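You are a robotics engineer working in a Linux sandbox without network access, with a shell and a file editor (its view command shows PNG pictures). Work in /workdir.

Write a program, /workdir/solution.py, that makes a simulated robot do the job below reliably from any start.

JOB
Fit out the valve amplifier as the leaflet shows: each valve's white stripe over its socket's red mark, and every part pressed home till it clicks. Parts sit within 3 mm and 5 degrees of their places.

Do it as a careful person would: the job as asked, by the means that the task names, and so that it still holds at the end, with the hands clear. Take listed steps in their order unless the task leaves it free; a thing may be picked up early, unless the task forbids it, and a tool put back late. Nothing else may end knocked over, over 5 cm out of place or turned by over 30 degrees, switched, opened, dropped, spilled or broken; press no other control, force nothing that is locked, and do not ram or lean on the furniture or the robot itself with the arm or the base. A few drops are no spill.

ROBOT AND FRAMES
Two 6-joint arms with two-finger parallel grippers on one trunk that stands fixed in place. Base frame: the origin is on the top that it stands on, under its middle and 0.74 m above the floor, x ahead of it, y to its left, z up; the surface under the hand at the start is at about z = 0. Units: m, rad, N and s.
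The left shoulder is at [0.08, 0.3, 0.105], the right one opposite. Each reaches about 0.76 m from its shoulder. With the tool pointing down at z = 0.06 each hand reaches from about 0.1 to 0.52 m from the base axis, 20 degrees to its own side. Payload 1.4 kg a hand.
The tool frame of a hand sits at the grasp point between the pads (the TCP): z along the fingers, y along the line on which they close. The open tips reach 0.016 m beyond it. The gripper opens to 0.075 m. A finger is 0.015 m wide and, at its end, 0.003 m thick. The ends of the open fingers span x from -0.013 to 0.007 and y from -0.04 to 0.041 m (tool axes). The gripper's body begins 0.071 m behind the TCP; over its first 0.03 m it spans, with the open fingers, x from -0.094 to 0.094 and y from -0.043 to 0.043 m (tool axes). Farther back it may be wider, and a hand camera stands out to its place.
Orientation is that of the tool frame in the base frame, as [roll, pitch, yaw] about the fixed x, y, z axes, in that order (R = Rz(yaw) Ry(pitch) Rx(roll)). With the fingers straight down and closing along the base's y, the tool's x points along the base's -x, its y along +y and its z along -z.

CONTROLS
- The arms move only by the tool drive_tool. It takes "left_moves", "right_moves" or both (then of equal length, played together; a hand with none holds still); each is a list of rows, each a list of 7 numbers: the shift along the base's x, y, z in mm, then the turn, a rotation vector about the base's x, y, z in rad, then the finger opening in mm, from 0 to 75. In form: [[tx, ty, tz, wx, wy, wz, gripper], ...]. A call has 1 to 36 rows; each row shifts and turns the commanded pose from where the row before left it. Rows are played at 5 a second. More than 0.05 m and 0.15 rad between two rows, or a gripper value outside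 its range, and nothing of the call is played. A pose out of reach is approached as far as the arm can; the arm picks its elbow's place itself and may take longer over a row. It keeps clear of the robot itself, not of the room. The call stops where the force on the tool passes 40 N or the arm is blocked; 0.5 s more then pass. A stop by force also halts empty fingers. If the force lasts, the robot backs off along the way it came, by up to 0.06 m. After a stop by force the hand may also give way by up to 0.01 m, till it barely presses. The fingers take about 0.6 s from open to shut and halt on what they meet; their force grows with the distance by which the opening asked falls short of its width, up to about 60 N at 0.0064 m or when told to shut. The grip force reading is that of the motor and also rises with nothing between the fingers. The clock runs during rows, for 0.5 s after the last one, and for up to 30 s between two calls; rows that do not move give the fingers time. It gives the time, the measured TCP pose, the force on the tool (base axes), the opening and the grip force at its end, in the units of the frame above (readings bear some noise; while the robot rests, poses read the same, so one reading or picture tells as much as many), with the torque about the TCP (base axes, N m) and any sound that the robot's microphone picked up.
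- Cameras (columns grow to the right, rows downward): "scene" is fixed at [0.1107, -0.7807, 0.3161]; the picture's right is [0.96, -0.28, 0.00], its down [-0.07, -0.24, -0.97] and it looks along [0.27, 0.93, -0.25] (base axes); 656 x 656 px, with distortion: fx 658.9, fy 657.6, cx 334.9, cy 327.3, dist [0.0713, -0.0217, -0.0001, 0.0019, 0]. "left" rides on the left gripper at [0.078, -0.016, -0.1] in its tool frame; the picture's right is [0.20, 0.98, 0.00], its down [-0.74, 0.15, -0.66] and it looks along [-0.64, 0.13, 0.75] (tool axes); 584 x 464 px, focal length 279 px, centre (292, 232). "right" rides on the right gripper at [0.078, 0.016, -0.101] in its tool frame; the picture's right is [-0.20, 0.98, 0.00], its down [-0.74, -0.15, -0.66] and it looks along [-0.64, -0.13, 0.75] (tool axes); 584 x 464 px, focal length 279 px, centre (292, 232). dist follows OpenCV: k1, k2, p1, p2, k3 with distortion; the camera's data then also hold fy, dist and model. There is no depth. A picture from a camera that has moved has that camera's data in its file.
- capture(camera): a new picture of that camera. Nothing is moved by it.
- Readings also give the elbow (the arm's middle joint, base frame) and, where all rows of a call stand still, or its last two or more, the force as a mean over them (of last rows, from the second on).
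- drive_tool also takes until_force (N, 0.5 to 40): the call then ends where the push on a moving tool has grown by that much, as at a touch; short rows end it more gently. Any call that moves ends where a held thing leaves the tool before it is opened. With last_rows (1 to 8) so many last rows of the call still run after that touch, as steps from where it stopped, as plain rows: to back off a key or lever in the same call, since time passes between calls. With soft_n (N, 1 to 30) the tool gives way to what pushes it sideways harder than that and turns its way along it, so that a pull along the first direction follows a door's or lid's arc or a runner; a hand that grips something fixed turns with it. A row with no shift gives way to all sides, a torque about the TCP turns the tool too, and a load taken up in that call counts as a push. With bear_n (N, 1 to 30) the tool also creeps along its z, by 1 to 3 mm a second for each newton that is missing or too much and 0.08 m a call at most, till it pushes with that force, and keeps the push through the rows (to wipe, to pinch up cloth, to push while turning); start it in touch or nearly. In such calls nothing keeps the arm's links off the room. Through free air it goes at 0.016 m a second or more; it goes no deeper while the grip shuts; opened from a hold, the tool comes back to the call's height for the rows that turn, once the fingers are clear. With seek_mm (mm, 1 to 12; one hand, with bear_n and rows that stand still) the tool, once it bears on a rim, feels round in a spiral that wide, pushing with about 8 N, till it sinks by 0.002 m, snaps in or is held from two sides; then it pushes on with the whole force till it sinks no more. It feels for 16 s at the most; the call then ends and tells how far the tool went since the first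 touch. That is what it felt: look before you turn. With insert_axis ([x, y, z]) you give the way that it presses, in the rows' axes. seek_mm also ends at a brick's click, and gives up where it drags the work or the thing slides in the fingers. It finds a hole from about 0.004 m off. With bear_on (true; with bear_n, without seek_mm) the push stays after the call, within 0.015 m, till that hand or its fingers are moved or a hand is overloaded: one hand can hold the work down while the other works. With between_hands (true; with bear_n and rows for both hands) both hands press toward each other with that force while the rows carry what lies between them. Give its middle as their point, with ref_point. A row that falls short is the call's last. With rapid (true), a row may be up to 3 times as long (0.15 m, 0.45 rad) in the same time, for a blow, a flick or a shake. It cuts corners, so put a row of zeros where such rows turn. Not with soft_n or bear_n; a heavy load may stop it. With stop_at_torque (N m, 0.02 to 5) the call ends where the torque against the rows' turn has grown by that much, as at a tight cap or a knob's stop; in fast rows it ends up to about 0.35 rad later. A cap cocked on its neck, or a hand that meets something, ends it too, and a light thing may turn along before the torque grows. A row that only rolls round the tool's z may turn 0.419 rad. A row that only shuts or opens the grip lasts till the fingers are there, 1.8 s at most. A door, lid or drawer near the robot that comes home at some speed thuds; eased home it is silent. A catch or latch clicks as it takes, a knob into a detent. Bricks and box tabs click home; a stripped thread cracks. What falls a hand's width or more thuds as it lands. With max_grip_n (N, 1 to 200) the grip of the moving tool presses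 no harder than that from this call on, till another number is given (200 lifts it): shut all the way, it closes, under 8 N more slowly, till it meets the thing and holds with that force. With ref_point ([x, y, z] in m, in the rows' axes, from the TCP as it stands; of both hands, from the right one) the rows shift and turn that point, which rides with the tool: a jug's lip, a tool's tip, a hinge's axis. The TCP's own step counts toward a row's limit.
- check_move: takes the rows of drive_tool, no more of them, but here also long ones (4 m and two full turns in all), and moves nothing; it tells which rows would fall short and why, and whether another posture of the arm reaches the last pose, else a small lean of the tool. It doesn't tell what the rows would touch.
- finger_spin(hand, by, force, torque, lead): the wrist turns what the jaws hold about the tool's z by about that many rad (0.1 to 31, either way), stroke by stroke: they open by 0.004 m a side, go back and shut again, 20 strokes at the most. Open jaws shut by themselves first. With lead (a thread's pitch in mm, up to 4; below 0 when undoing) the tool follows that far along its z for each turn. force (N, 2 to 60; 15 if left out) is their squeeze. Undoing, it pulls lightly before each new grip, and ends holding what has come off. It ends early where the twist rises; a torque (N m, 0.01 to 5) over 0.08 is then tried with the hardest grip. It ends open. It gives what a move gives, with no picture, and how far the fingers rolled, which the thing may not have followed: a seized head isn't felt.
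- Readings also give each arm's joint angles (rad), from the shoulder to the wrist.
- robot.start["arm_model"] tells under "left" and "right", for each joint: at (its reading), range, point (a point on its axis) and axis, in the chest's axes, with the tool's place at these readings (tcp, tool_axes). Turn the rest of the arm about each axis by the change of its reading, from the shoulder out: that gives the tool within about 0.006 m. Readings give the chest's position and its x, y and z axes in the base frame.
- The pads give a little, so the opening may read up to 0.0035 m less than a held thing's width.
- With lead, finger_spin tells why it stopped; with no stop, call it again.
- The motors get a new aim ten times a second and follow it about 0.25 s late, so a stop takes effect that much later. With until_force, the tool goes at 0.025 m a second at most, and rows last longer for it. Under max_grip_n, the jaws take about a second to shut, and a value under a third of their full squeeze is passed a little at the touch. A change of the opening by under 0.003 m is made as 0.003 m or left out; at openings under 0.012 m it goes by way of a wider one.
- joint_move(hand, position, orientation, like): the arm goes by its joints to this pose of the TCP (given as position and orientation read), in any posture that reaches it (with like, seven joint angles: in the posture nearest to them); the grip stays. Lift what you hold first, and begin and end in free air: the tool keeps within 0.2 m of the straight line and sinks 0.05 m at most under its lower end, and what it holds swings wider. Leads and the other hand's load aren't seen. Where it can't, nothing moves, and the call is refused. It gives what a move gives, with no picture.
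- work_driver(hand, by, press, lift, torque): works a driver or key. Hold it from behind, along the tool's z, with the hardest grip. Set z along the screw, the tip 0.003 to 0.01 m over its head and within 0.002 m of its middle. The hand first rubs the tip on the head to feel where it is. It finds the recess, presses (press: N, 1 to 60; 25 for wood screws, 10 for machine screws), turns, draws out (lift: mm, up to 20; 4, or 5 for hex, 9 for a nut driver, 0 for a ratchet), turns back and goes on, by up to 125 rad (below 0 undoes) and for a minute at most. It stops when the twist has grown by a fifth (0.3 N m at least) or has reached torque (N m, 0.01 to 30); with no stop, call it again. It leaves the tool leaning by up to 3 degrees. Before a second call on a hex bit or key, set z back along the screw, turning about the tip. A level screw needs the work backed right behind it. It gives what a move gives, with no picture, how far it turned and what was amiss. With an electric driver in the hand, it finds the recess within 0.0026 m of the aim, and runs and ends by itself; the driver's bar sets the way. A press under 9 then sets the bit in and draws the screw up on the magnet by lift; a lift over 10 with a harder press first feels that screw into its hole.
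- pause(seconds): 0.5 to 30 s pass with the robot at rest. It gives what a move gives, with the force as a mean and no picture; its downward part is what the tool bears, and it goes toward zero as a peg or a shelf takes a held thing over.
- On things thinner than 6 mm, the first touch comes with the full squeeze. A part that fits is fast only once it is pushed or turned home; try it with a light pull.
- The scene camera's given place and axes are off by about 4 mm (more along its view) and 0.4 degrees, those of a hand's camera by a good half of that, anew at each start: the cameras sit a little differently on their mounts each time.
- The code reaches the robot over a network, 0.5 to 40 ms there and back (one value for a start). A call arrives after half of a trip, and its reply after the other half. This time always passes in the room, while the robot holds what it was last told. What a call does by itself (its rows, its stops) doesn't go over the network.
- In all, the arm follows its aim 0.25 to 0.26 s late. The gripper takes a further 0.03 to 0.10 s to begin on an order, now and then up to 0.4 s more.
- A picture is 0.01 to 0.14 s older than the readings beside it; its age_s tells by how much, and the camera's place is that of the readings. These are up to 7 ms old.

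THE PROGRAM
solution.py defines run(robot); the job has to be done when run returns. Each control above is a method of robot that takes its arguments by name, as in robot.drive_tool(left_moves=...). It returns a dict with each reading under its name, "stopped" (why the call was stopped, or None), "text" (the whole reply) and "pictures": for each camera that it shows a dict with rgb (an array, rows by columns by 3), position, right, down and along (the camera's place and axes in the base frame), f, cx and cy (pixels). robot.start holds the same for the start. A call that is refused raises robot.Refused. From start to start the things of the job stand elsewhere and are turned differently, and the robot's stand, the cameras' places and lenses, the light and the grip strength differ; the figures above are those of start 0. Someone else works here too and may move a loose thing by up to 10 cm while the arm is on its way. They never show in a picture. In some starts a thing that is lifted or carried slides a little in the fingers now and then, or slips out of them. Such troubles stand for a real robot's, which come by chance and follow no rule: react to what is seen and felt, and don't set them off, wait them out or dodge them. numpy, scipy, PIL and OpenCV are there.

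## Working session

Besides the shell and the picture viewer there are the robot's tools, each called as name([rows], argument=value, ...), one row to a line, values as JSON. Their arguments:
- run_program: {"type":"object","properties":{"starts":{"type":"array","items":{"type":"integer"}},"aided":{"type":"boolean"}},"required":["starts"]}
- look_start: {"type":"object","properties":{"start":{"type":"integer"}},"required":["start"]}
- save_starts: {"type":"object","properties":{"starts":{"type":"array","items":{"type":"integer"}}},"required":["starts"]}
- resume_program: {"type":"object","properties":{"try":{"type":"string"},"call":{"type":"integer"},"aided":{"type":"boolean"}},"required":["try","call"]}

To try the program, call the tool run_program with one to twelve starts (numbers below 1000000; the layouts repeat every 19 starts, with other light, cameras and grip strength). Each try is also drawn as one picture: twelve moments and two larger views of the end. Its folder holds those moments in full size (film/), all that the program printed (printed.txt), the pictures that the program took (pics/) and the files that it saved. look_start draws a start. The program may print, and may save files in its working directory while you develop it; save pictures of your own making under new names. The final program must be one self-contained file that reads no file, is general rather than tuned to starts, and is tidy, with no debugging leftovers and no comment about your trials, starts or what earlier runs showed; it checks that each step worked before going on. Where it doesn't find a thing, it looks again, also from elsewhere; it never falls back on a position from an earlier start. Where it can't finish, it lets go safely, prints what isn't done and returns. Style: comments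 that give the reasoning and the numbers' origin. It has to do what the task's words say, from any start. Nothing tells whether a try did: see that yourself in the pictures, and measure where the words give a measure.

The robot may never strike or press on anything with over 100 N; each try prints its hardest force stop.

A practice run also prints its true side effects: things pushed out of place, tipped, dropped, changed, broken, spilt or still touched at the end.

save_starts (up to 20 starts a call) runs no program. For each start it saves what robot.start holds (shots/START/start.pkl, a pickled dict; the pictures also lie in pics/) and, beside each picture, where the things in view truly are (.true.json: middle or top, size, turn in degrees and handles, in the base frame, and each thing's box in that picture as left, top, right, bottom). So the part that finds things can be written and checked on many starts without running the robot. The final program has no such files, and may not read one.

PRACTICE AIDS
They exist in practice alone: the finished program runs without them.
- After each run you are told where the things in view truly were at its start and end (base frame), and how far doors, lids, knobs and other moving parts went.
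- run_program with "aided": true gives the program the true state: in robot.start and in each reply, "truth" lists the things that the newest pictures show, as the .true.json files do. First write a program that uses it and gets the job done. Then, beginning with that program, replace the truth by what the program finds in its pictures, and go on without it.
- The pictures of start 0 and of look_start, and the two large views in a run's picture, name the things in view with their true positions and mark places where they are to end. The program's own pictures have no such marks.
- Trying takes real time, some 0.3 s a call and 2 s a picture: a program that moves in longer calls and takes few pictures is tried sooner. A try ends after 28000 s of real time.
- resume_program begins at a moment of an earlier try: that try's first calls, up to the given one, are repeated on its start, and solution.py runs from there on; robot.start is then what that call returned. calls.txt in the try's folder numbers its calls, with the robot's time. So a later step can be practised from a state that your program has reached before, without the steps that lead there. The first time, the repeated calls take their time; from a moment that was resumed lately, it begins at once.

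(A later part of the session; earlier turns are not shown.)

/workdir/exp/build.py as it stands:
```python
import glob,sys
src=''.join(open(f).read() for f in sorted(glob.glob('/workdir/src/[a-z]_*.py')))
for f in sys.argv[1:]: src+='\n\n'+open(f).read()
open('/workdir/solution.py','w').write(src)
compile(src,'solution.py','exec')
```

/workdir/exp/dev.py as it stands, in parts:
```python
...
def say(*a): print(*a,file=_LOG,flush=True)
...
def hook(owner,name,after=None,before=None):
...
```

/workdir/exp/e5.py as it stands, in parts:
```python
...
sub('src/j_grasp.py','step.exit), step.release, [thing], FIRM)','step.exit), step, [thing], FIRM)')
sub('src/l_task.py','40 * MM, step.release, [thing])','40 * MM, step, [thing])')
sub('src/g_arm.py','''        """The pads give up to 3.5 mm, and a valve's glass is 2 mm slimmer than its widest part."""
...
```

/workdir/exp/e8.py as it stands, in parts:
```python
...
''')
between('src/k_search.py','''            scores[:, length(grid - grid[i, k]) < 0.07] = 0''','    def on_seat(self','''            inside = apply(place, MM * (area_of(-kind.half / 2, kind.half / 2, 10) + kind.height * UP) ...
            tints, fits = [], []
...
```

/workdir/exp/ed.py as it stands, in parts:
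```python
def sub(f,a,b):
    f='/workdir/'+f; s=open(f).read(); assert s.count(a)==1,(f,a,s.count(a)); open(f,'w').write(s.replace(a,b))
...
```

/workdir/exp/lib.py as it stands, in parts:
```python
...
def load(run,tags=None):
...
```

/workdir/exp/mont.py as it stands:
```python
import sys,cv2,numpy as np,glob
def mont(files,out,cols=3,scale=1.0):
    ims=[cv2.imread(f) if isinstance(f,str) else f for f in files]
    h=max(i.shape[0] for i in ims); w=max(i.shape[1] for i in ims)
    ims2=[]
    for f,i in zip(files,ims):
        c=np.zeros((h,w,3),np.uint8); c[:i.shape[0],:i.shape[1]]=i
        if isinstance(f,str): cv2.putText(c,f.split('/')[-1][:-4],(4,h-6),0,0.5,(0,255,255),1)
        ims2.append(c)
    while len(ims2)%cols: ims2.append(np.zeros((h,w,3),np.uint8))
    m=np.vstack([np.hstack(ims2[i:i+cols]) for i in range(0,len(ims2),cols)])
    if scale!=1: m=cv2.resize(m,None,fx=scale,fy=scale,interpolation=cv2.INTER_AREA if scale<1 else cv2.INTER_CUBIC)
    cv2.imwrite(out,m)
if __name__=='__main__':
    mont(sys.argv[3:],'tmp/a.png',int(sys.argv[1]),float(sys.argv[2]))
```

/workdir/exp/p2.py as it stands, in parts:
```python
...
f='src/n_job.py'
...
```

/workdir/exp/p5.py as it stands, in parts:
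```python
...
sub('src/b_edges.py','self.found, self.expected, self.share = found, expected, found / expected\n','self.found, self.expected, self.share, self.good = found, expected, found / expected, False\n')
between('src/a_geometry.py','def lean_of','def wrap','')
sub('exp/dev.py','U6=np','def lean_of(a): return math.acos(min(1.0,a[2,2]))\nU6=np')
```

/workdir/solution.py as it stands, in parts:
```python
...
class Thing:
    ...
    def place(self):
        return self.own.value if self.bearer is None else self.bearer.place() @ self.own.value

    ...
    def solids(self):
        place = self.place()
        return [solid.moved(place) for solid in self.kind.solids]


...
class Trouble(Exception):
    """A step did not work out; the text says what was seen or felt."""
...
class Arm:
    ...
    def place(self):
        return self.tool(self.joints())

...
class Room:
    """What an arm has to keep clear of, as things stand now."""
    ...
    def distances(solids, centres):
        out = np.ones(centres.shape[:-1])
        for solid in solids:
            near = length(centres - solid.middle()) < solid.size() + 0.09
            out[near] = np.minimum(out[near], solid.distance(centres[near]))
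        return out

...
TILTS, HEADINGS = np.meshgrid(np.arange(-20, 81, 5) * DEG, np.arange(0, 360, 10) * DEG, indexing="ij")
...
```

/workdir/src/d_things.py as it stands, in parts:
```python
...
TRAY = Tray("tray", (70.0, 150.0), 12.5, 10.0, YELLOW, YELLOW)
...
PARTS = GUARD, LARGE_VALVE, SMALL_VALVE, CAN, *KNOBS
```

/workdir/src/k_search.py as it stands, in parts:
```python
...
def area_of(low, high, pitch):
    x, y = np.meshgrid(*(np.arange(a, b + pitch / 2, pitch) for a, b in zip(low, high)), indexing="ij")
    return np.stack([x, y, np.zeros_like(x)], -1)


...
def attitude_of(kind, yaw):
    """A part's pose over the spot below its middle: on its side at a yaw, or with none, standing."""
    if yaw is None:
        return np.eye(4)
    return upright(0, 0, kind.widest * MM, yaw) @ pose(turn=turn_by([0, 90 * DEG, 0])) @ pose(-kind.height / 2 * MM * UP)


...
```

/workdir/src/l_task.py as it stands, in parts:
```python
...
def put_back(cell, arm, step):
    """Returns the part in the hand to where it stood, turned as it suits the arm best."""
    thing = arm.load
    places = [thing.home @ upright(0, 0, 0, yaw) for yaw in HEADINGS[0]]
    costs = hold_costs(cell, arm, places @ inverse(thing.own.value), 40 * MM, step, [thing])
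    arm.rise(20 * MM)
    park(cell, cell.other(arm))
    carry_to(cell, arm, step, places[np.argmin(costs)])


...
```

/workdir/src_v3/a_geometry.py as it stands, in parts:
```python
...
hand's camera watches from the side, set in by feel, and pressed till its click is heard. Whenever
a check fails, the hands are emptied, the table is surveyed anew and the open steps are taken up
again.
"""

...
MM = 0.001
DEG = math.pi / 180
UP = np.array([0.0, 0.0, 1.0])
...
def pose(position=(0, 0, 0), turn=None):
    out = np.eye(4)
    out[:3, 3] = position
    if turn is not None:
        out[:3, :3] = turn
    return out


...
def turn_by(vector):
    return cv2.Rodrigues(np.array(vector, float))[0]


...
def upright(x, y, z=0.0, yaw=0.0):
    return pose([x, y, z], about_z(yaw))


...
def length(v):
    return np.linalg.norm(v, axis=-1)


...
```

```bash
cd /workdir && ls runs/046_start240/pics | tail -20; ls runs/046_start240/film; sed -n 165,260p runs/046_start244/log.txt | cut -c1-190
```

```text
206_left.json
206_left.png
208_left.json
208_left.png
210_left.json
210_left.png
212_left.json
212_left.png
216_right.json
216_right.png
218_right.json
218_right.png
220_right.json
220_right.png
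223_left.json
223_left.png
225_left.json
225_left.png
229_right.json
229_right.png
00_0s.png
01_33s.png
02_79s.png
03_117s.png
04_168s.png
05_209s.png
06_291s.png
07_371s.png
08_484s.png
09_573s.png
10_751s.png
11_839s.png
  #88 l 9 [288.   11.7  67.6] F [-0.4  0.9  0. ] w22.8 
  #89 l 3 [288.3  12.   67.7] F [ 0.  -1.  -1.2] w22.8 
  #90 l 2 [288.5  12.2  67.7] F [ 1.  -1.2  0.3] w32.8 
  #91 l 4 [288.1  12.4  88.4] F [ 0.  -0.1 -1.5] w32.8 
===== volume knob t=261
== take right cost 2.6 tilt 25 heading 100 put 40
  #92 l 3 [289.8  12.2 106. ] F [ 2.9 -2.5  0.1] w32.8 
  #93 l 19 [266.  401.3 269.3] F [ 0.1 -1.1 -0.2] w32.8 
  #94 r 14 [ 253.2 -270.6   76. ] F [-0.8  0.2  0.3] w44.8 
  #95 r 3 [ 252.3 -270.4   56.2] F [-0.4  0.5  1.1] w44.8 
  see #96 r silver kn 0.55 42  sur [-2.7  0.1  2.2  0.1  0.5  0. ] [ 243.3 -275.5    3.8] y-0.0 l0.1 | T [ 251. -271.    4.] -65.0 0
  #97 r 2 [ 248.8 -271.1   47.3] F [0.1 0.5 1. ] w44.8 
  #98 r 3 [ 249.8 -270.7   33.2] F [ 0.1 -0.1  0.1] w44.8 
  see #99 r silver kn 0.67 52  sur [-0.  -1.7  1.   0.1  0.2 -0. ] [ 243.2 -275.7    4. ] y-0.0 l0.1 | T [ 251. -271.    4.] -65.0 0
  #100 r 2 [ 250.  -271.4   25.2] F [0.4 0.5 1. ] w44.8 
  #101 r 2 [ 249.9 -271.5   25.1] F [0.8 0.1 0.3] w30.8 
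  #102 r 4 [ 248.1 -269.9   51.6] F [-0.1 -0.5 -1.2] w30.4 
  see #103 r silver kn 0.67 52  sur [ -0.    0.6 -12.5  -1.    0.4   0.1] rel [  59.3 -257.5  -31.2] y34.9 l1.6 T [  57.8 -258.3  -31. ] y-36 l1
== TROUBLE ('the volume knob has slid in the fingers',) ['run', 'fit_part', 'take', 'check_hold']
  #104 r 3 [ 247.2 -269.6   69.3] F [-0.5 -0.3 -0.5] w30.4 
  #105 r 6 [ 248.4 -272.4   87. ] F [-1.4  1.4 -0.9] w30.4 
  #106 r 3 [ 250.1 -272.9   70.3] F [0.9 0.  1.1] w30.4 
  see #107 r silver kn 0.68 52  sur [ 0.   0.7 -0.4 -0.  -0.7 -0.1] rel [  62.5 -257.   -12.7] y25.3 l0.6 T [  60.6 -258.8  -14. ] y-46 l2
  #108 r 4 [ 250.5 -271.6   46.7] F [1.  0.1 4.7] w30.4 
  #109 r 2 [ 250.4 -271.3   45.8] F [-0.3  0.1  5.6] w30.4 
  #110 r 2 [ 250.5 -270.5   45.2] F [0.1 1.2 6.1] w30.4 
  #111 r 2 [ 250.8 -270.2   44.1] F [0.3 0.6 4.4] w30.4 
  #112 r 2 [ 250.8 -270.1   43.8] F [-1.   0.2  5.1] w30.4 
  #113 r 6 [ 250.6 -268.8   41.5] F [-0.4  1.   5.3] w30.4 
  #114 r 6 [ 250.7 -268.9   40.8] F [0.  1.1 8. ] w30.4 
  #115 r 6 [ 250.8 -268.8   40.7] F [-0.1  0.5  8.8] w30.4 
  #116 r 9 [ 250.9 -268.7   41.1] F [-0.7  2.1  3.8] w30.4 
  #117 r 3 [ 250.9 -268.3   41.8] F [-0.3  0.3 -0.3] w30.4 
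  #118 r 2 [ 250.7 -269.2   41.1] F [-1.   0.2 -0.5] w40.4 
  #119 r 4 [ 248.5 -271.    58.2] F [-1.   0.1 -0.9] w40.4 
  #120 r 3 [ 246.1 -271.1   72.8] F [-0.7 -0.4 -0.7] w40.4 
  #121 r 22 [ 273.5 -397.9  269.5] F [ 0.3  0.3 -1. ] w40.4 
  #122 l 16 [244.3  41.7 194.8] F [0.2 0.1 0.3] w0.0 
  see #123 l amplifier 0.89 513  sur [-0.3  0.2 -0.1 -0.  -0.  -0.1] [342.6  37.1   0. ] y-34.9 l0.0 | T [348.  42.   0.] -34.0 0
  evid silver 1 0.04 [412. -95.   2.] way 0 rival 0.04 
  #124 l 16 [ 21.3 109.7 198.9] F [ 1.5 -1.6  2. ] w0.0 
  see #125 l amplifier 0.98 75  sur [ 1.1 -1.6 -1.6  0.1 -0.1  0.4] [342.5  37.2   0. ] y-34.9 l0.0 | T [348.  42.   0.] -34.0 0
  evid silver 2 0.07 [ 247. -278.    2.] way 0 rival 0.04 
  #126 l 17 [262.6 327.4 194.6] F [-1.1 -1.1 -0.9] w0.0 
  see #127 l amplifier 0.73 373  sur [-0.8  0.5 -0.1 -0.2  0.1  0.1] [342.5  37.3   0. ] y-34.8 l0.0 | T [348.  42.   0.] -34.0 0
  evid silver 3 0.07 [ 247. -278.    2.] way 0 rival 0.04 
  #128 l 12 [264.5 401.5 267.9] F [-2.  -0.1 -3.3] w0.0 
  #129 r 17 [ 139.6 -172.7  197.1] F [0.8 0.4 1.2] w0.0 
  see #130 r amplifier 0.72 284  sur [-0.6 -0.1 -1.1 -0.   0.   0. ] [342.4  37.3   0. ] y-34.9 l0.0 | T [348.  42.   0.] -34.0 0
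  evid silver 4 0.19 [ 247. -275.    2.] way 0 rival 0.02 
  #131 r 10 [ 265.1 -321.5  193.9] F [-1.5  1.3 -1. ] w0.0 
  see #132 r amplifier 0.80 363  sur [ 1.1  0.6  0.4  0.1  0.  -0.1] [342.5  37.3   0. ] y-34.8 l0.0 | T [348.  42.   0.] -34.0 0
  evid silver 5 0.21 [ 247. -272.    2.] way 0 rival 0.04 
  see #130 r silver kn 0.42 32  sur [-3.1 -0.9  5.  -0.7 -0.6 -0. ] [ 244.6 -272.1    3.8] y0.0 l0.1 | T [ 252. -270.    4.] -80.0 17
  see #132 r silver kn 0.32 23 BAD sur [ 3.1  4.8 -3.  -0.1  0.  -0. ] [ 244.6 -272.1    3.8] y0.0 l0.1 | T [ 252. -270.    4.] -80.0 17
  see #125 l silver kn 0.58 45  sur [-1.5  1.   5.1 -0.8 -0.  -0. ] [ 244.3 -272.1    4.3] y0.0 l0.1 | T [ 252. -270.    4.] -80.0 17
  #133 r 13 [ 305.3 -183.9  194.4] F [-1.1 -1.1 -0.5] w0.0 
  see #123 l tray 0.70 81  sur [ 2.   1.1 -0.4 -0.  -0.  -0.6] [ 343.3 -215.5   -0.1] y95.4 l0.0
  see #125 l tray 0.73 79  sur [ 0.3 -0.4 -1.4  0.3 -0.3  0.5] [ 343.5 -215.4   -0.1] y95.6 l0.1
  see #127 l tray 0.69 19  sur [-1.6 -0.3  0.5  0.2 -0.1  0.2] [ 343.5 -215.5   -0.1] y95.7 l0.1
  see #130 r tray 0.84 124  sur [ 0.7  0.3 -0.7  0.1  0.1  0.2] [ 343.4 -215.3   -0.1] y95.7 l0.1
  see #132 r tray 0.77 81  sur [ 1.1  0.1 -0.8  0.1  0.4  0.1] [ 343.4 -214.9   -0.2] y95.7 l0.1
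  see #134 r tray 0.68 60  sur [-1.7  0.5 -0.2 -0.1 -0.  -0.2] [ 343.2 -215.6   -0.2] y95.7 l0.1
== trays tray ['[ 343.2 -215.6   -0.2] y95.7 l0.1']
  see #123 l washing b 0.67 27  sur [-2.9 -3.1  0.1 -0.1  0.   0. ] [ 362.6 -534.1    0. ] y0.1 l0.0
  see #125 l washing b 0.69 55  sur [ 4.6 -2.  -0.5 -0.   0.2 -0.2] [ 364.8 -535.    -0. ] y-0.2 l0.1
  see #132 r washing b 0.99 45  sur [-0.9  1.2  0.   0.  -0.  -0.4] [ 364.  -533.9    0. ] y-0.5 l0.1
  see #134 r washing b 0.72 59  sur [ 1.2 -1.1  0.1  0.   0.3  0. ] [ 365.  -534.5    0.1] y-0.5 l0.2
== trays washing basket ['[ 365.  -534.5    0.1] y-0.5 l0.2']
===== volume knob t=343
  #135 r 11 [ 271.5 -398.4  270.1] F [ 0.8  0.6 -0.3] w0.0 
  #136 l 15 [130.9 116.5 197.8] F [ 0.6 -0.6 -0.6] w0.0 
  #138 l 15 [262.8 401.7 266.7] F [ 0.  -0.4 -0.9] w0.0 
  #139 r 17 [136.  -41.2 199.9] F [0.2 0.6 0.8] w0.0 
== relay spots 16 [ 140. -110.  170.  -80.  140.  -80.  110.  -80.]
== take right cost 3.0 tilt 40 heading 70 put 10
  #141 r 14 [ 250.1 -268.4   79.9] F [ 0.6 -0.8  0.2] w44.8 
  #142 r 3 [ 250.7 -268.8   61.7] F [0.2 1.1 0.6] w44.8 
  see #143 r silver kn 0.20 16 BAD sur [-1.  -6.  -2.8  0.3 -0.1 -0. ] [ 244.4 -272.     4.4] y0.0 l0.1 | T [ 252. -270.    4.] -80.0 17
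== TROUBLE ('the silver knob is not where it was',) ['run', 'fit_part', 'choose', 'relay', 'take', 'check']
  #144 r 3 [ 250.2 -268.4   78.1] F [ 0.6  0.  -0.4] w44.8 
  #145 r 19 [ 271.3 -397.3  272.2] F [-0.5  0.9 -1. ] w44.8 
  #146 l 16 [244.7  42.6 196.5] F [ 0.   1.2 -0.8] w0.0 
  see #147 l amplifier 0.88 506  sur [-0.1  0.1  0.5 -0.  -0.  -0.1] [342.7  37.4   0. ] y-34.8 l0.1 | T [348.  42.   0.] -34.0 0
  evid silver 1 0.06 [412. -92.   2.] way 0 rival 0.04 
  #148 l 16 [ 21.6 109.9 199.3] F [ 0.5 -0.1  0.9] w0.0 
  see #149 l amplifier 0.98 74  sur [ 1.8 -0.1 -1.3  0.2 -0.2  0.3] [342.6  37.4  -0. ] y-34.8 l0.1 | T [348.  42.   0.] -34.0 0
  evid silver 2 0.10 [ 247. -278.    2.] way 0 rival 0.06 
  #150 l 24 [264.9 400.5 267.9] F [ 0.3 -1.6 -1.5] w0.0 
  #151 r 14 [ 170.8 -198.   197.9] F [2.4 0.7 4.1] w0.0 
  see #152 r amplifier 0.75 424  sur [-1.1  0.7 -0.8  0.   0.2  0.2] [342.6  37.4  -0. ] y-34.8 l0.1 | T [348.  42.   0.] -34.0 0
  evid silver 3 0.21 [ 247. -275.    2.] way 0 rival 0.05 
  #153 r 16 [ 303.3 -183.3  194.6] F [-2.8 -0.7 -2.1] w0.0 
  evid silver 4 0.35 [ 247. -275.    2.] way 0 rival 0.04 
  see #154 r silver kn 0.59 45  sur [-2.4  3.7  7.  -1.1 -0.2 -0. ] [ 245.2 -272.5    5. ] y0.0 l0.1 | T [ 252. -270.    4.] -80.0 17
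  see #152 r silver kn 0.46 36  sur [-0.6 -0.   2.1 -0.7 -0.4  0. ] [ 244.9 -272.2    5.5] y0.0 l0.2 | T [ 252. -270.    4.] -80.0 17
```

```bash
cd /workdir && f=$(ls runs/046_start240/pics/*left.png | tail -8); python3 exp/mont.py 4 0.7 $f
```

```text
(no output)
```

View /workdir/tmp/a.png

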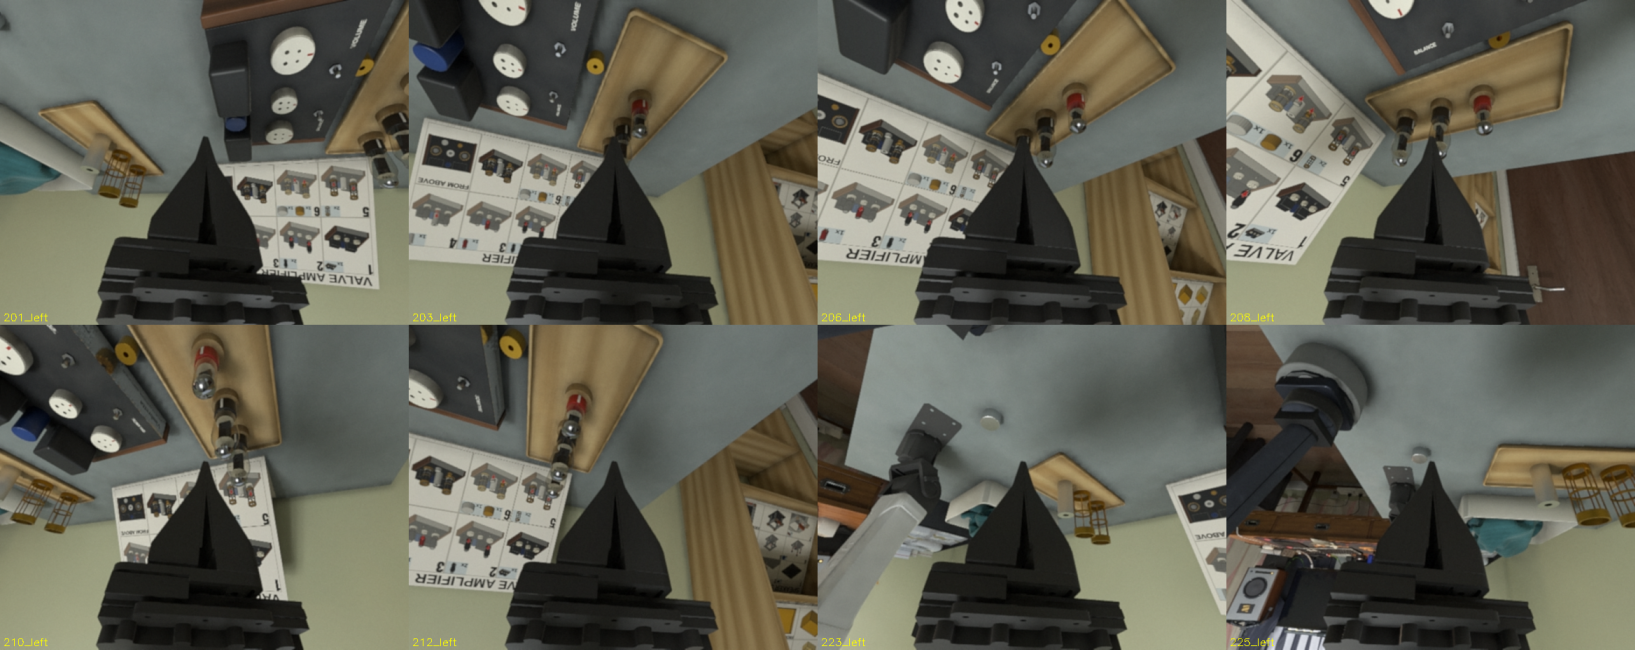

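```bash
cd /workdir && sed -n 95,200p src/d_things.py; ls runs/046_start244/pics | sed -n 30,80p | tr '\n' ' '
```

```text
        out.flanks((0, 0), self.dome)
        out.flanks((0, 0), self.glass, DARK, 0.5)
        if -out.eye[1] > radius + 0.3 * abs(out.eye[0]):
            y = -radius - 0.4
            for side in (-1, 1):
                out.line([side * 1.69, y, 1.5], [side * 1.69, y, base - 0.6], [side, 0, 0], LIGHT, pitch=1.5)


class Guard:
    """A brass cage. Its three rings are drawn; the thin rods between them are not."""

    name, height, widest, stands, chance = "guard", 116.0, 24.7, 3.0, 0.2
    RINGS = [(0, 11.3, 24.7, 21.2), (56.1, 59.7, 24.7, 21.2), (100.5, 116, 24.4, 21.1)]
    solids, cores = [cylinder(0, 0, widest, 0, height)], []
    screens = [cylinder(0, 0, outer, low, high) for low, high, outer, _ in RINGS]

    def draw(self, out):
        for low, high, outer, inner in self.RINGS:
            out.flanks((0, 0), [(low, outer), (high, outer)], YELLOW)
            if out.eye[2] > high:
                out.ring(level(high), outer, YELLOW, half="far")
                out.ring(level(low), outer, YELLOW, half="near")
                out.bore(low, high, inner, -YELLOW)
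        out.ring(level(self.height), 21.1, ANY, 0.5, half="far")
        out.ring(level(self.height), 24.4, ANY, 0.5, half="near")


class Drum:
    """A plain cylinder, with holes of the given radii in its underside and its top."""

    stands, chance = 2.0, 0.3

    def __init__(self, name, radius, height, holes, colour=ANY):
        self.name, self.widest, self.height, self.holes, self.colour = name, radius, height, holes, colour
        self.solids = self.screens = [cylinder(0, 0, radius, 0, height)]
        self.cores = [cylinder(0, 0, radius - 0.7, 0, height - 0.2)]

    def draw(self, out):
        radius, end = self.widest, int(out.eye[2] > 0)
        near, far = level(end * self.height), level((1 - end) * self.height)
        out.ring(near, radius, self.colour, half="far")
        out.ring(near, radius, ANY, half="near")
        out.flanks((0, 0), [(1, radius), (self.height, radius)], self.colour)
        out.ring(far, radius, self.colour, 0.5, half="near")
        if self.holes[end]:
            out.ring(near, self.holes[end], DARK)


class Tray:
    """An open box with round corners and a rounded underside, filled up to the height heap."""

    WALL, FOOT = 5.0, 3.5

    def __init__(self, name, half, height, corner, colour, filling, heap=0.0):
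        self.name, self.half, self.height, self.corner = name, np.array(half), height, corner
        self.colour, self.filling = colour, filling
        x, y, wall = *half, self.WALL / 2
        self.solids = [box(side * (x - wall), 0, wall, y, 0, height) for side in (-1, 1)]
        self.solids += [box(0, side * (y - wall), x, wall, 0, height) for side in (-1, 1)]
        self.screens = self.cores = [box(0, 0, x - 25, y - 20, 0, heap)] * (heap > 0)
        self.solids += self.cores

    def sides(self):
        """For each side, counter-clockwise: the way it faces, and the two ends of its straight part."""
        ways = np.array([[1, 0], [0, 1], [-1, 0], [0, -1]])
        straight = self.half - self.corner
        return [(way, [way * self.half + end * way[::-1] * straight for end in (-1, 1)]) for way in ways]

    def draw(self, out):
        for way, (a, b) in self.sides():
            z = self.FOOT if way @ (out.eye[:2] - a) > 0 else self.height
            out.line([*a, z], [*b, z], [*way, 0], self.colour, pitch=5.0)


class OpenFingers:
    """The silhouette of the two fingers at their widest, in tool axes, as their own camera has it."""

    # z, how far the outer edge stands out from the pad, x of the pad's far edge
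    EDGES = [(13, 2.25, -9.05), (7, 3.32, -14.56), (0, 4.56, -20.08), (-12, 6.65, -27.93), (-28, 13.21, -38.68)]

    def draw(self, out):
        for side in (-1, 1):
            pad = side * 37.5
            for (z0, out0, x0), (z1, out1, x1) in zip(self.EDGES, self.EDGES[1:]):
                out.line([7.13, pad + side * out0, z0], [7.13, pad + side * out1, z1], [0, side, 0], DARK, pitch=1.5)
                out.line([x0, pad + side * 0.22, z0], [x1, pad + side * 0.22, z1], [-1, 0, 0], DARK, pitch=1.5)
            out.line([-4, pad, 16.49], [5, pad, 16.49], [0, 0, 1], DARK, pitch=1.0)


AMPLIFIER = Amplifier()
LARGE_VALVE = Valve("large valve", DARK, 15.64, 21.05, (32.8, 70.42), 11.79,
                    [(23, 14.28), (45, 16.98), (57, 18.21), (66, 17.78), (76, 13.5), (86.16, 12.4)],
                    [(86.16, 12.11), (89, 9.74), (92, 3.2), (93, 0.1)])
SMALL_VALVE = Valve("small valve", RED, 13.55, 16.03, (28.69, 49.23), 10.3,
                    [(18, 12.5), (54, 12.5), (59.31, 11.7)],
                    [(59.31, 11.43), (61, 8.5), (63, 4.5), (64, 0.1)])
GUARD = Guard()
CAN = Drum("shield can", 18.05, 86.0, (0, 6.54))
BRASS_KNOB = Drum("brass knob", 11.6, 20.0, (3.1, 0), BRASS)
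SILVER_KNOB = Drum("silver knob", 15.5, 20.0, (3.1, 0))
STAND = Drum("stand", 20.1, 15.0, (0, 10.5))
TRAY = Tray("tray", (70.0, 150.0), 12.5, 10.0, YELLOW, YELLOW)
BASKET = Tray("washing basket", (150.0, 116.0), 72.0, 25.0, LIGHT, TEAL, heap=112.0)
# The parts that are easiest to tell come first, so that they can't be taken for the others.
KNOBS = BRASS_KNOB, SILVER_KNOB
PARTS = GUARD, LARGE_VALVE, SMALL_VALVE, CAN, *KNOBS
043_left.png 053_left.json 053_left.png 056_left.json 056_left.png 060_right.json 060_right.png 064_left.json 064_left.png 067_left.json 067_left.png 069_left.json 069_left.png 073_right.json 073_right.png 075_right.json 075_right.png 078_right.json 078_right.png 083_left.json 083_left.png 086_left.json 086_left.png 091_left.json 091_left.png 095_left.json 095_left.png 096_right.json 096_right.png 102_left.json 102_left.png 103_right.json 103_right.png 118_right.json 118_right.png 121_right.json 121_right.png 125_right.json 125_right.png 129_right.json 129_right.png 147_left.json 147_left.png 149_left.json 149_left.png 152_left.json 152_left.png 155_right.json 155_right.png 157_right.json 157_right.png 
```

```bash
cd /workdir && ls runs/046_start244/pics/*right.png | tr '\n' ' '; cat exp/crop.py | head -30
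```

```text
runs/046_start244/pics/000_right.png runs/046_start244/pics/007_right.png runs/046_start244/pics/017_right.png runs/046_start244/pics/019_right.png runs/046_start244/pics/022_right.png runs/046_start244/pics/030_right.png runs/046_start244/pics/060_right.png runs/046_start244/pics/073_right.png runs/046_start244/pics/075_right.png runs/046_start244/pics/078_right.png runs/046_start244/pics/096_right.png runs/046_start244/pics/103_right.png runs/046_start244/pics/118_right.png runs/046_start244/pics/121_right.png runs/046_start244/pics/125_right.png runs/046_start244/pics/129_right.png runs/046_start244/pics/155_right.png runs/046_start244/pics/157_right.png runs/046_start244/pics/160_right.png runs/046_start244/pics/167_right.png runs/046_start244/pics/170_right.png runs/046_start244/pics/181_right.png runs/046_start244/pics/183_right.png runs/046_start244/pics/185_right.png runs/046_start244/pics/192_right.png runs/046_start244/pics/196_right.png runs/046_start244/pics/199_right.png runs/046_start244/pics/203_right.png runs/046_start244/pics/206_right.png runs/046_start244/pics/219_right.png runs/046_start244/pics/223_right.png runs/046_start244/pics/226_right.png runs/046_start244/pics/230_right.png runs/046_start244/pics/241_right.png runs/046_start244/pics/248_right.png runs/046_start244/pics/251_right.png runs/046_start244/pics/262_right.png runs/046_start244/pics/264_right.png runs/046_start244/pics/267_right.png runs/046_start244/pics/271_right.png runs/046_start244/pics/273_right.png runs/046_start244/pics/289_right.png runs/046_start244/pics/296_right.png runs/046_start244/pics/299_right.png runs/046_start244/pics/301_right.png runs/046_start244/pics/308_right.png runs/046_start244/pics/311_right.png runs/046_start244/pics/316_right.png runs/046_start244/pics/326_right.png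 runs/046_start244/pics/333_right.png runs/046_start244/pics/335_right.png runs/046_start244/pics/346_right.png runs/046_start244/pics/354_right.png runs/046_start244/pics/357_right.png runs/046_start244/pics/361_right.png runs/046_start244/pics/364_right.png runs/046_start244/pics/383_right.png runs/046_start244/pics/390_right.png runs/046_start244/pics/392_right.png runs/046_start244/pics/394_right.png runs/046_start244/pics/400_right.png runs/046_start244/pics/407_right.png runs/046_start244/pics/410_right.png runs/046_start244/pics/414_right.png runs/046_start244/pics/416_right.png runs/046_start244/pics/433_right.png runs/046_start244/pics/439_right.png runs/046_start244/pics/442_right.png runs/046_start244/pics/452_right.png runs/046_start244/pics/483_right.png runs/046_start244/pics/490_right.png runs/046_start244/pics/492_right.png runs/046_start244/pics/494_right.png runs/046_start244/pics/496_right.png runs/046_start244/pics/498_right.png runs/046_start244/pics/530_right.png runs/046_start244/pics/532_right.png runs/046_start244/pics/535_right.png runs/046_start244/pics/537_right.png runs/046_start244/pics/539_right.png runs/046_start244/pics/555_right.png runs/046_start244/pics/563_right.png import sys,pickle,numpy as np,cv2,glob
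sys.path.insert(0,'exp')
from mont import mont
def crops(run,name,first=0,last=999,R=45):
    out=[]
    for n,cam,r,_ in pickle.load(open(f'runs/{run}/log.pkl','rb')):
        t=[t for t in r['truth'] if t['name']==name]
        if not t or not first<=n<=last: continue
        p=r['pictures'][cam]; d=np.array(t[0]['centre'])-p['position']; z=d@p['along']
        if z<0.03: continue
        x,y=int(p['cx']+p['f']*(d@p['right'])/z),int(p['cy']+p['f']*(d@p['down'])/z)
        if not(0<x<584 and 0<y<464): continue
        im=np.pad(p['rgb'][...,::-1],((R,R),(R,R),(0,0)))[y:y+2*R,x:x+2*R][::-1,::-1]
        im=cv2.resize(im,None,fx=3,fy=3,interpolation=cv2.INTER_CUBIC); cv2.putText(im,'%d %s'%(n,t[0]['tilt']),(4,14),0,0.5,(0,255,255),1); out.append(im)
    return out
if __name__=='__main__':
    ims=[]
    for a in sys.argv[1:]:
        run,name,f,l=a.split(','); ims+=crops(run,name+' knob',int(f),int(l))
    mont(ims,'tmp/a.png',5)
```

```bash
cd /workdir && python3 exp/crop.py 046_start244,volume,90,160
```

```text
(no output)
```

View /workdir/tmp/a.png

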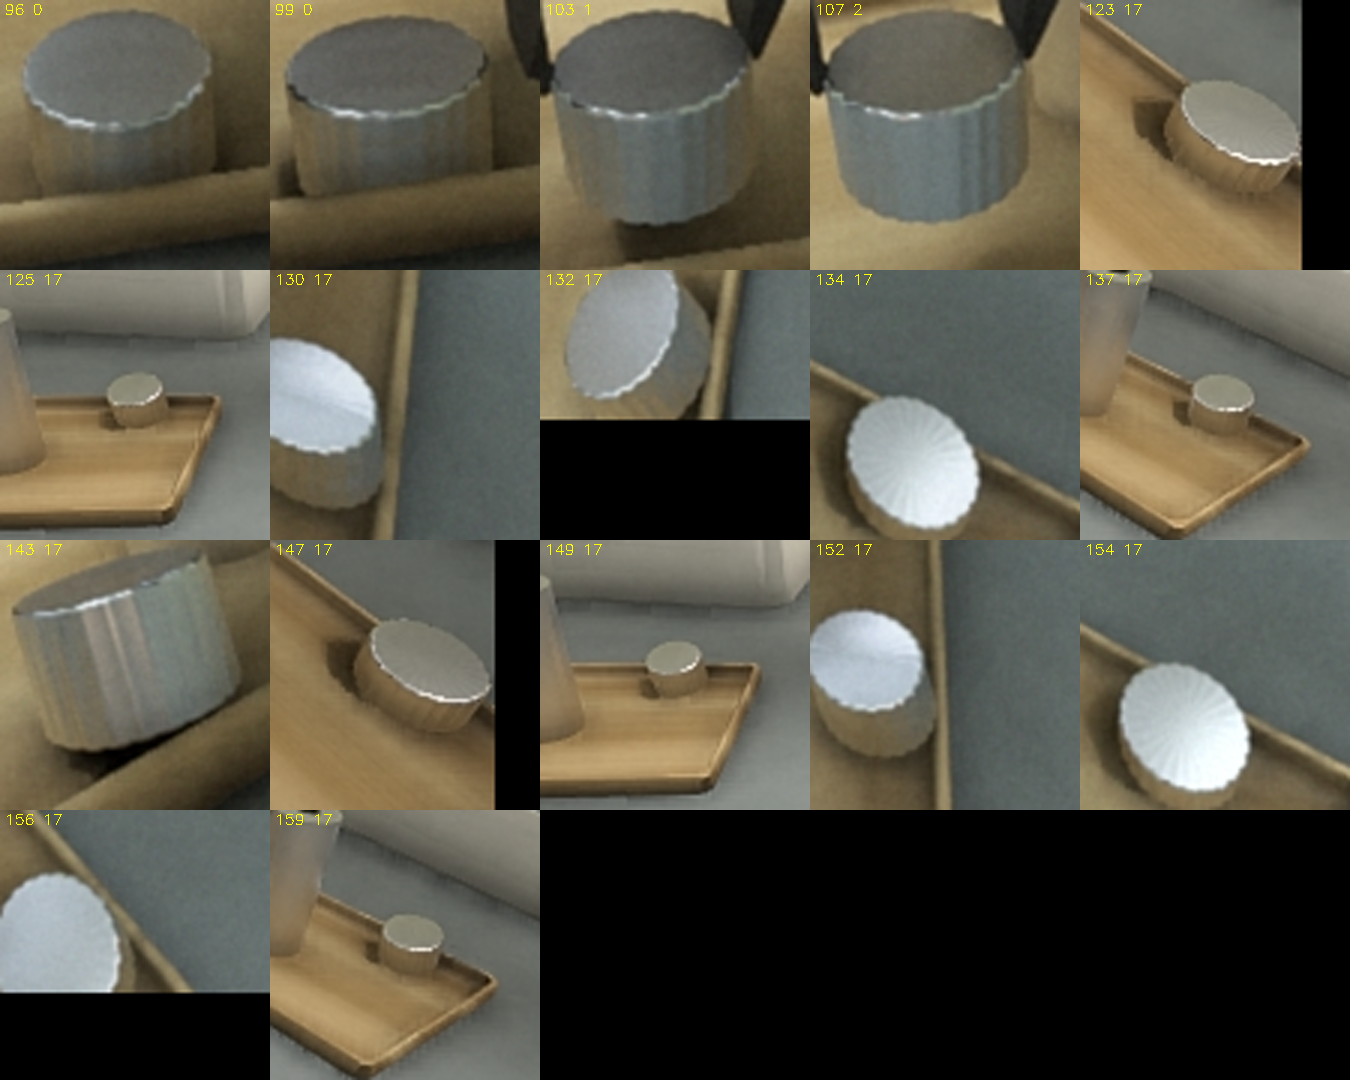

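```bash
cd /workdir && cat exp/ed.py && python3 - <<'E'
import sys; sys.path.insert(0,'exp')
from ed import *
sub('src/l_task.py','''    """Returns the part in the hand to where it stood, turned as it suits the arm best."""
    thing = arm.load
    places = [thing.home @ upright(0, 0, 0, yaw) for yaw in HEADINGS[0]]
''','''    """Returns the part in the hand to where it stood, turned as it suits the arm best. A valve has
    its stand; the others may have stood right against a rim, and keep 6 mm off it."""
    thing = arm.load
    shifts = area_of((-0.009, -0.009), (0.009, 0.009), 0.003).reshape(-1, 3) * (not step.keyed)
    rims = [solid for tray in cell.things if tray.kind is TRAY for solid in tray.solids()]
    room = np.minimum(Room.distances(rims, thing.home[:3, 3] + shifts + 6 * MM * UP), (thing.kind.widest + 6) * MM)
    home = pose(shifts[np.argmax(room - 0.1 * length(shifts))]) @ thing.home
    places = [home @ upright(0, 0, 0, yaw) for yaw in HEADINGS[0]]
''')
sub('src/k_search.py','''    return upright(0, 0, kind.widest * MM, yaw) @ pose(turn=turn_by([0, 90 * DEG, 0])) @ pose(-kind.height / 2 * MM * UP)
''','''    lying = pose(turn=turn_by([0, 90 * DEG, 0])) @ pose(-kind.height / 2 * MM * UP)
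    return upright(0, 0, kind.widest * MM, yaw) @ lying
''')
sub('src/a_geometry.py','''a check fails, the hands are emptied, the table is surveyed anew and the open steps are taken up
again.
''','''a check fails, the hands are emptied, the table is surveyed anew and the open steps are taken up
again. A knob that has slipped out of the fingers and fallen over is first stood up.
''')
sub('src/d_things.py','''# The parts that are easiest to tell come first, so that they can't be taken for the others.
KNOBS = BRASS_KNOB, SILVER_KNOB
PARTS''','''KNOBS = BRASS_KNOB, SILVER_KNOB
# The parts that are easiest to tell come first, so that they can't be taken for the others.
PARTS''')
E
python3 exp/build.py && awk 'length>120' solution.py; python3 -m pyflakes solution.py 2>&1 | head; cat exp/dev.py | head -80
```

```text
def sub(f,a,b):
    f='/workdir/'+f; s=open(f).read(); assert s.count(a)==1,(f,a,s.count(a)); open(f,'w').write(s.replace(a,b))
def between(f,a,b,new):
    f='/workdir/'+f; s=open(f).read(); assert s.count(a)==1,(f,a,s.count(a)); i=s.index(a); j=s.index(b,i) if b else len(s); open(f,'w').write(s[:i]+new+s[j:])
python3.13: No module named pyflakes
import pickle, time as _time, traceback
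np.set_printoptions(precision=1,suppress=True,linewidth=200)
_LOG=open('log.txt','w')
def say(*a): print(*a,file=_LOG,flush=True)
def overlay(picture,items,S=2,gamma=0.7):
    im=cv2.resize(((picture.rgb[...,::-1]/255)**gamma*255).astype(np.uint8),None,fx=S,fy=S,interpolation=cv2.INTER_CUBIC)
    for table,place in items:
        s=EdgeSearch(picture,table,place,3)
        if not len(s.points): continue
        gap,tr=s.pull(s.shift(place),0.8)
        for p,t in zip(s.pixels,tr):
            cv2.circle(im,tuple(np.rint(((p+0.5)*S-0.5)*8).astype(int)),8,(0,255,0) if t>0.6 else (0,0,255),-1,cv2.LINE_AA,3)
    return np.ascontiguousarray(im[::-1,::-1])
def lean_of(a): return math.acos(min(1.0,a[2,2]))
U6=np.array([1e3]*3+[57.3]*3)
class Spy:
    def __init__(s,robot): s.r=robot; s.Refused=robot.Refused; s.start=robot.start; s.n=0; s.truth=robot.start.get('truth'); s.pics=[]; s.calls=[]; s.last=robot.start
    def __getattr__(s,name):
        def call(**k):
            r=getattr(s.r,name)(**k); s.n+=1
            if r.get('truth'): s.truth=r['truth']
            s.calls.append((name,k,r))
            if name=='capture': s.pics.append((s.n,k['camera'],r,s.last))
            else:
                s.last=r
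                h='left' if 'left_moves' in k or k.get('hand')=='left' else 'right'
                extra={a:b for a,b in r.items() if not a.startswith(('left_','right_','chest')) and 'joints allow' not in a and a not in('text','time','truth','pictures','stops so far') and b}
                say('  #%d'%s.n,h[0],len(k.get(h+'_moves',[])),np.array(r[h+'_position'])*1e3,'F',np.array(r.get(h+'_mean force',r[h+'_wrist_force'])),'w%.1f'%(r[h+'_gripper_width']*1e3),extra or '')
            return r
        return call
    def save(s): pickle.dump(s.pics,open('log.pkl','wb')); pickle.dump([(n,k,r) for n,k,r in s.calls if n!='capture'],open('moves.pkl','wb'))
NAMES={'amplifier':'valve amplifier','large valve':'large valve','small valve':'small valve','guard':'valve guard','shield can':'shield can','brass knob':'balance knob','silver knob':'volume knob'}
def true_place(t,kind):
    z=t['foot_top_z'][0]+(0.014 if isinstance(kind,Valve) else 0)
    return upright(*t['centre'][:2],z,t['yaw']*DEG)
def truth_of(cell,thing):
    c=[t for t in cell.robot.truth or [] if t['name']==NAMES.get(thing.kind.name)]
    if not c: return None
    return min(c,key=lambda t: length(np.array(t['centre'][:2])-thing.place()[:2,3]))
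def fmt(P): return '%s y%.1f l%.1f'%(P[:3,3]*1e3,yaw_of(P)/DEG,lean_of(P)/DEG)
def from_truth(cell):
    out={}
    for kind in (AMPLIFIER,LARGE_VALVE,SMALL_VALVE,GUARD,CAN,BRASS_KNOB,SILVER_KNOB):
        out[kind]=[cell.add(kind,true_place(t,kind),spread_of(np.array([0.4,0.4,0.4]),np.array([0.2,0.2,1 if kind is not GUARD else 3]))) for t in sorted(cell.robot.truth,key=lambda t:t['centre'][0]) if t['name']==NAMES[kind.name]]
    return out
#HOOKS
def hook(owner,name,after=None,before=None):
    old=owner[name] if isinstance(owner,dict) else getattr(owner,name)
    def new(*a,**k):
        if before: before(*a,**k)
        r=old(*a,**k)
        if after: after(r,*a,**k)
        return r
    if isinstance(owner,dict): owner[name]=new
    else: setattr(owner,name,new)
G=globals(); DEV={}
def _pre(cell,p,t,*a,**k): DEV['was']=inverse(p.camera())@t.place(); DEV['cell']=cell
def _m(f,cell,p,t,*a,**k):
    tr=truth_of(cell,t) if t.kind.name in NAMES else None
    rel=''; step=DEV.get('step')
    if isinstance(t.bearer,Arm) and step is not None:
        rel='rel '+fmt(inverse(cell.amplifier.place()@step.seat)@t.place())
        ta=truth_of(cell,cell.amplifier)
        if ta: DEV['amp']=true_place(ta,AMPLIFIER)
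        if tr and 'amp' in DEV: rel+=' T '+str((inverse(DEV['amp']@step.seat)@true_place(tr,t.kind))[:3,3]*1e3)+' y%.0f l%s'%(wrap(tr['yaw']*DEG-yaw_of(DEV['amp']))/DEG,tr['tilt'])
    elif tr: rel=fmt(t.place())+' | T %s %s %s'%(np.rint(np.array(tr['centre'][:2]+tr['foot_top_z'][:1])*1e3),tr['yaw'],tr['tilt'])
    else: rel=fmt(t.place())
    if f.found>0: say('  see #%d'%p.n,p.arm.side[0],t.kind.name[:9],'%.2f %.0f'%(f.share,f.found),'' if f.good else 'BAD','sur',step_between(DEV['was'],f.place)*U6,rel)
    p.items=getattr(p,'items',[])+[(cell.outline(t.kind,t.place(),p.neighbour,t)(inverse(f.place)[:3,3]),f.place)]
    if DEV.get('shown') is not None and DEV['shown'] is not p: flush()
    DEV['shown']=p
def flush():
    p=DEV.get('shown')
    if p is not None: cv2.imwrite('ov_%03d.jpg'%p.n,overlay(p,p.items))
hook(Cell,'measure',_m,_pre)
hook(Shot,'__init__',lambda r,s,cell,arm:setattr(s,'n',cell.robot.n))
hook(Cell,'find_fingers',lambda r,c,a:say('fingers',a.side,r))
hook(G,'fit_part',before=lambda cell,step:(DEV.update(step=step),say('=====',step.name,'t=%.0f'%cell.state['time'])))
hook(G,'take',before=lambda cell,thing,step,g,**k:say('== take',g.arm.side,'cost %.1f tilt %.0f heading %.0f put %.0f'%(g.cost,g.tilt/DEG,g.heading/DEG,g.put_heading/DEG)))
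hook(G,'twist',before=lambda cell,v,step,angle,g:say('== twist',angle/DEG))
```

```bash
cd /workdir && cat > exp/back.py <<'E'
# development only: the volume knob and the can are put back once on purpose
def _took(r,cell,thing,step,grasp,**k):
    if step.name not in('volume knob','balance knob') or any(f.name in('stand_up','relay') for f in traceback.extract_stack()): return
    if DEV.get(step.name,0)>=1: return
    DEV[step.name]=1
    DEV['troubles']=DEV.get('troubles',0)-1; step.failed=[]; step.grasp=None
    raise Trouble('it is put back on purpose')
hook(G,'take',_took)
hook(G,'carry_to',before=lambda cell,arm,step,place:say('== carry_to',place[:3,3]*1e3,'home',arm.load.home[:3,3]*1e3))
E
python3 exp/build.py exp/dev.py exp/back.py && python3 -c "import ast;ast.parse(open('solution.py').read())"
```

```text
(no output)
```

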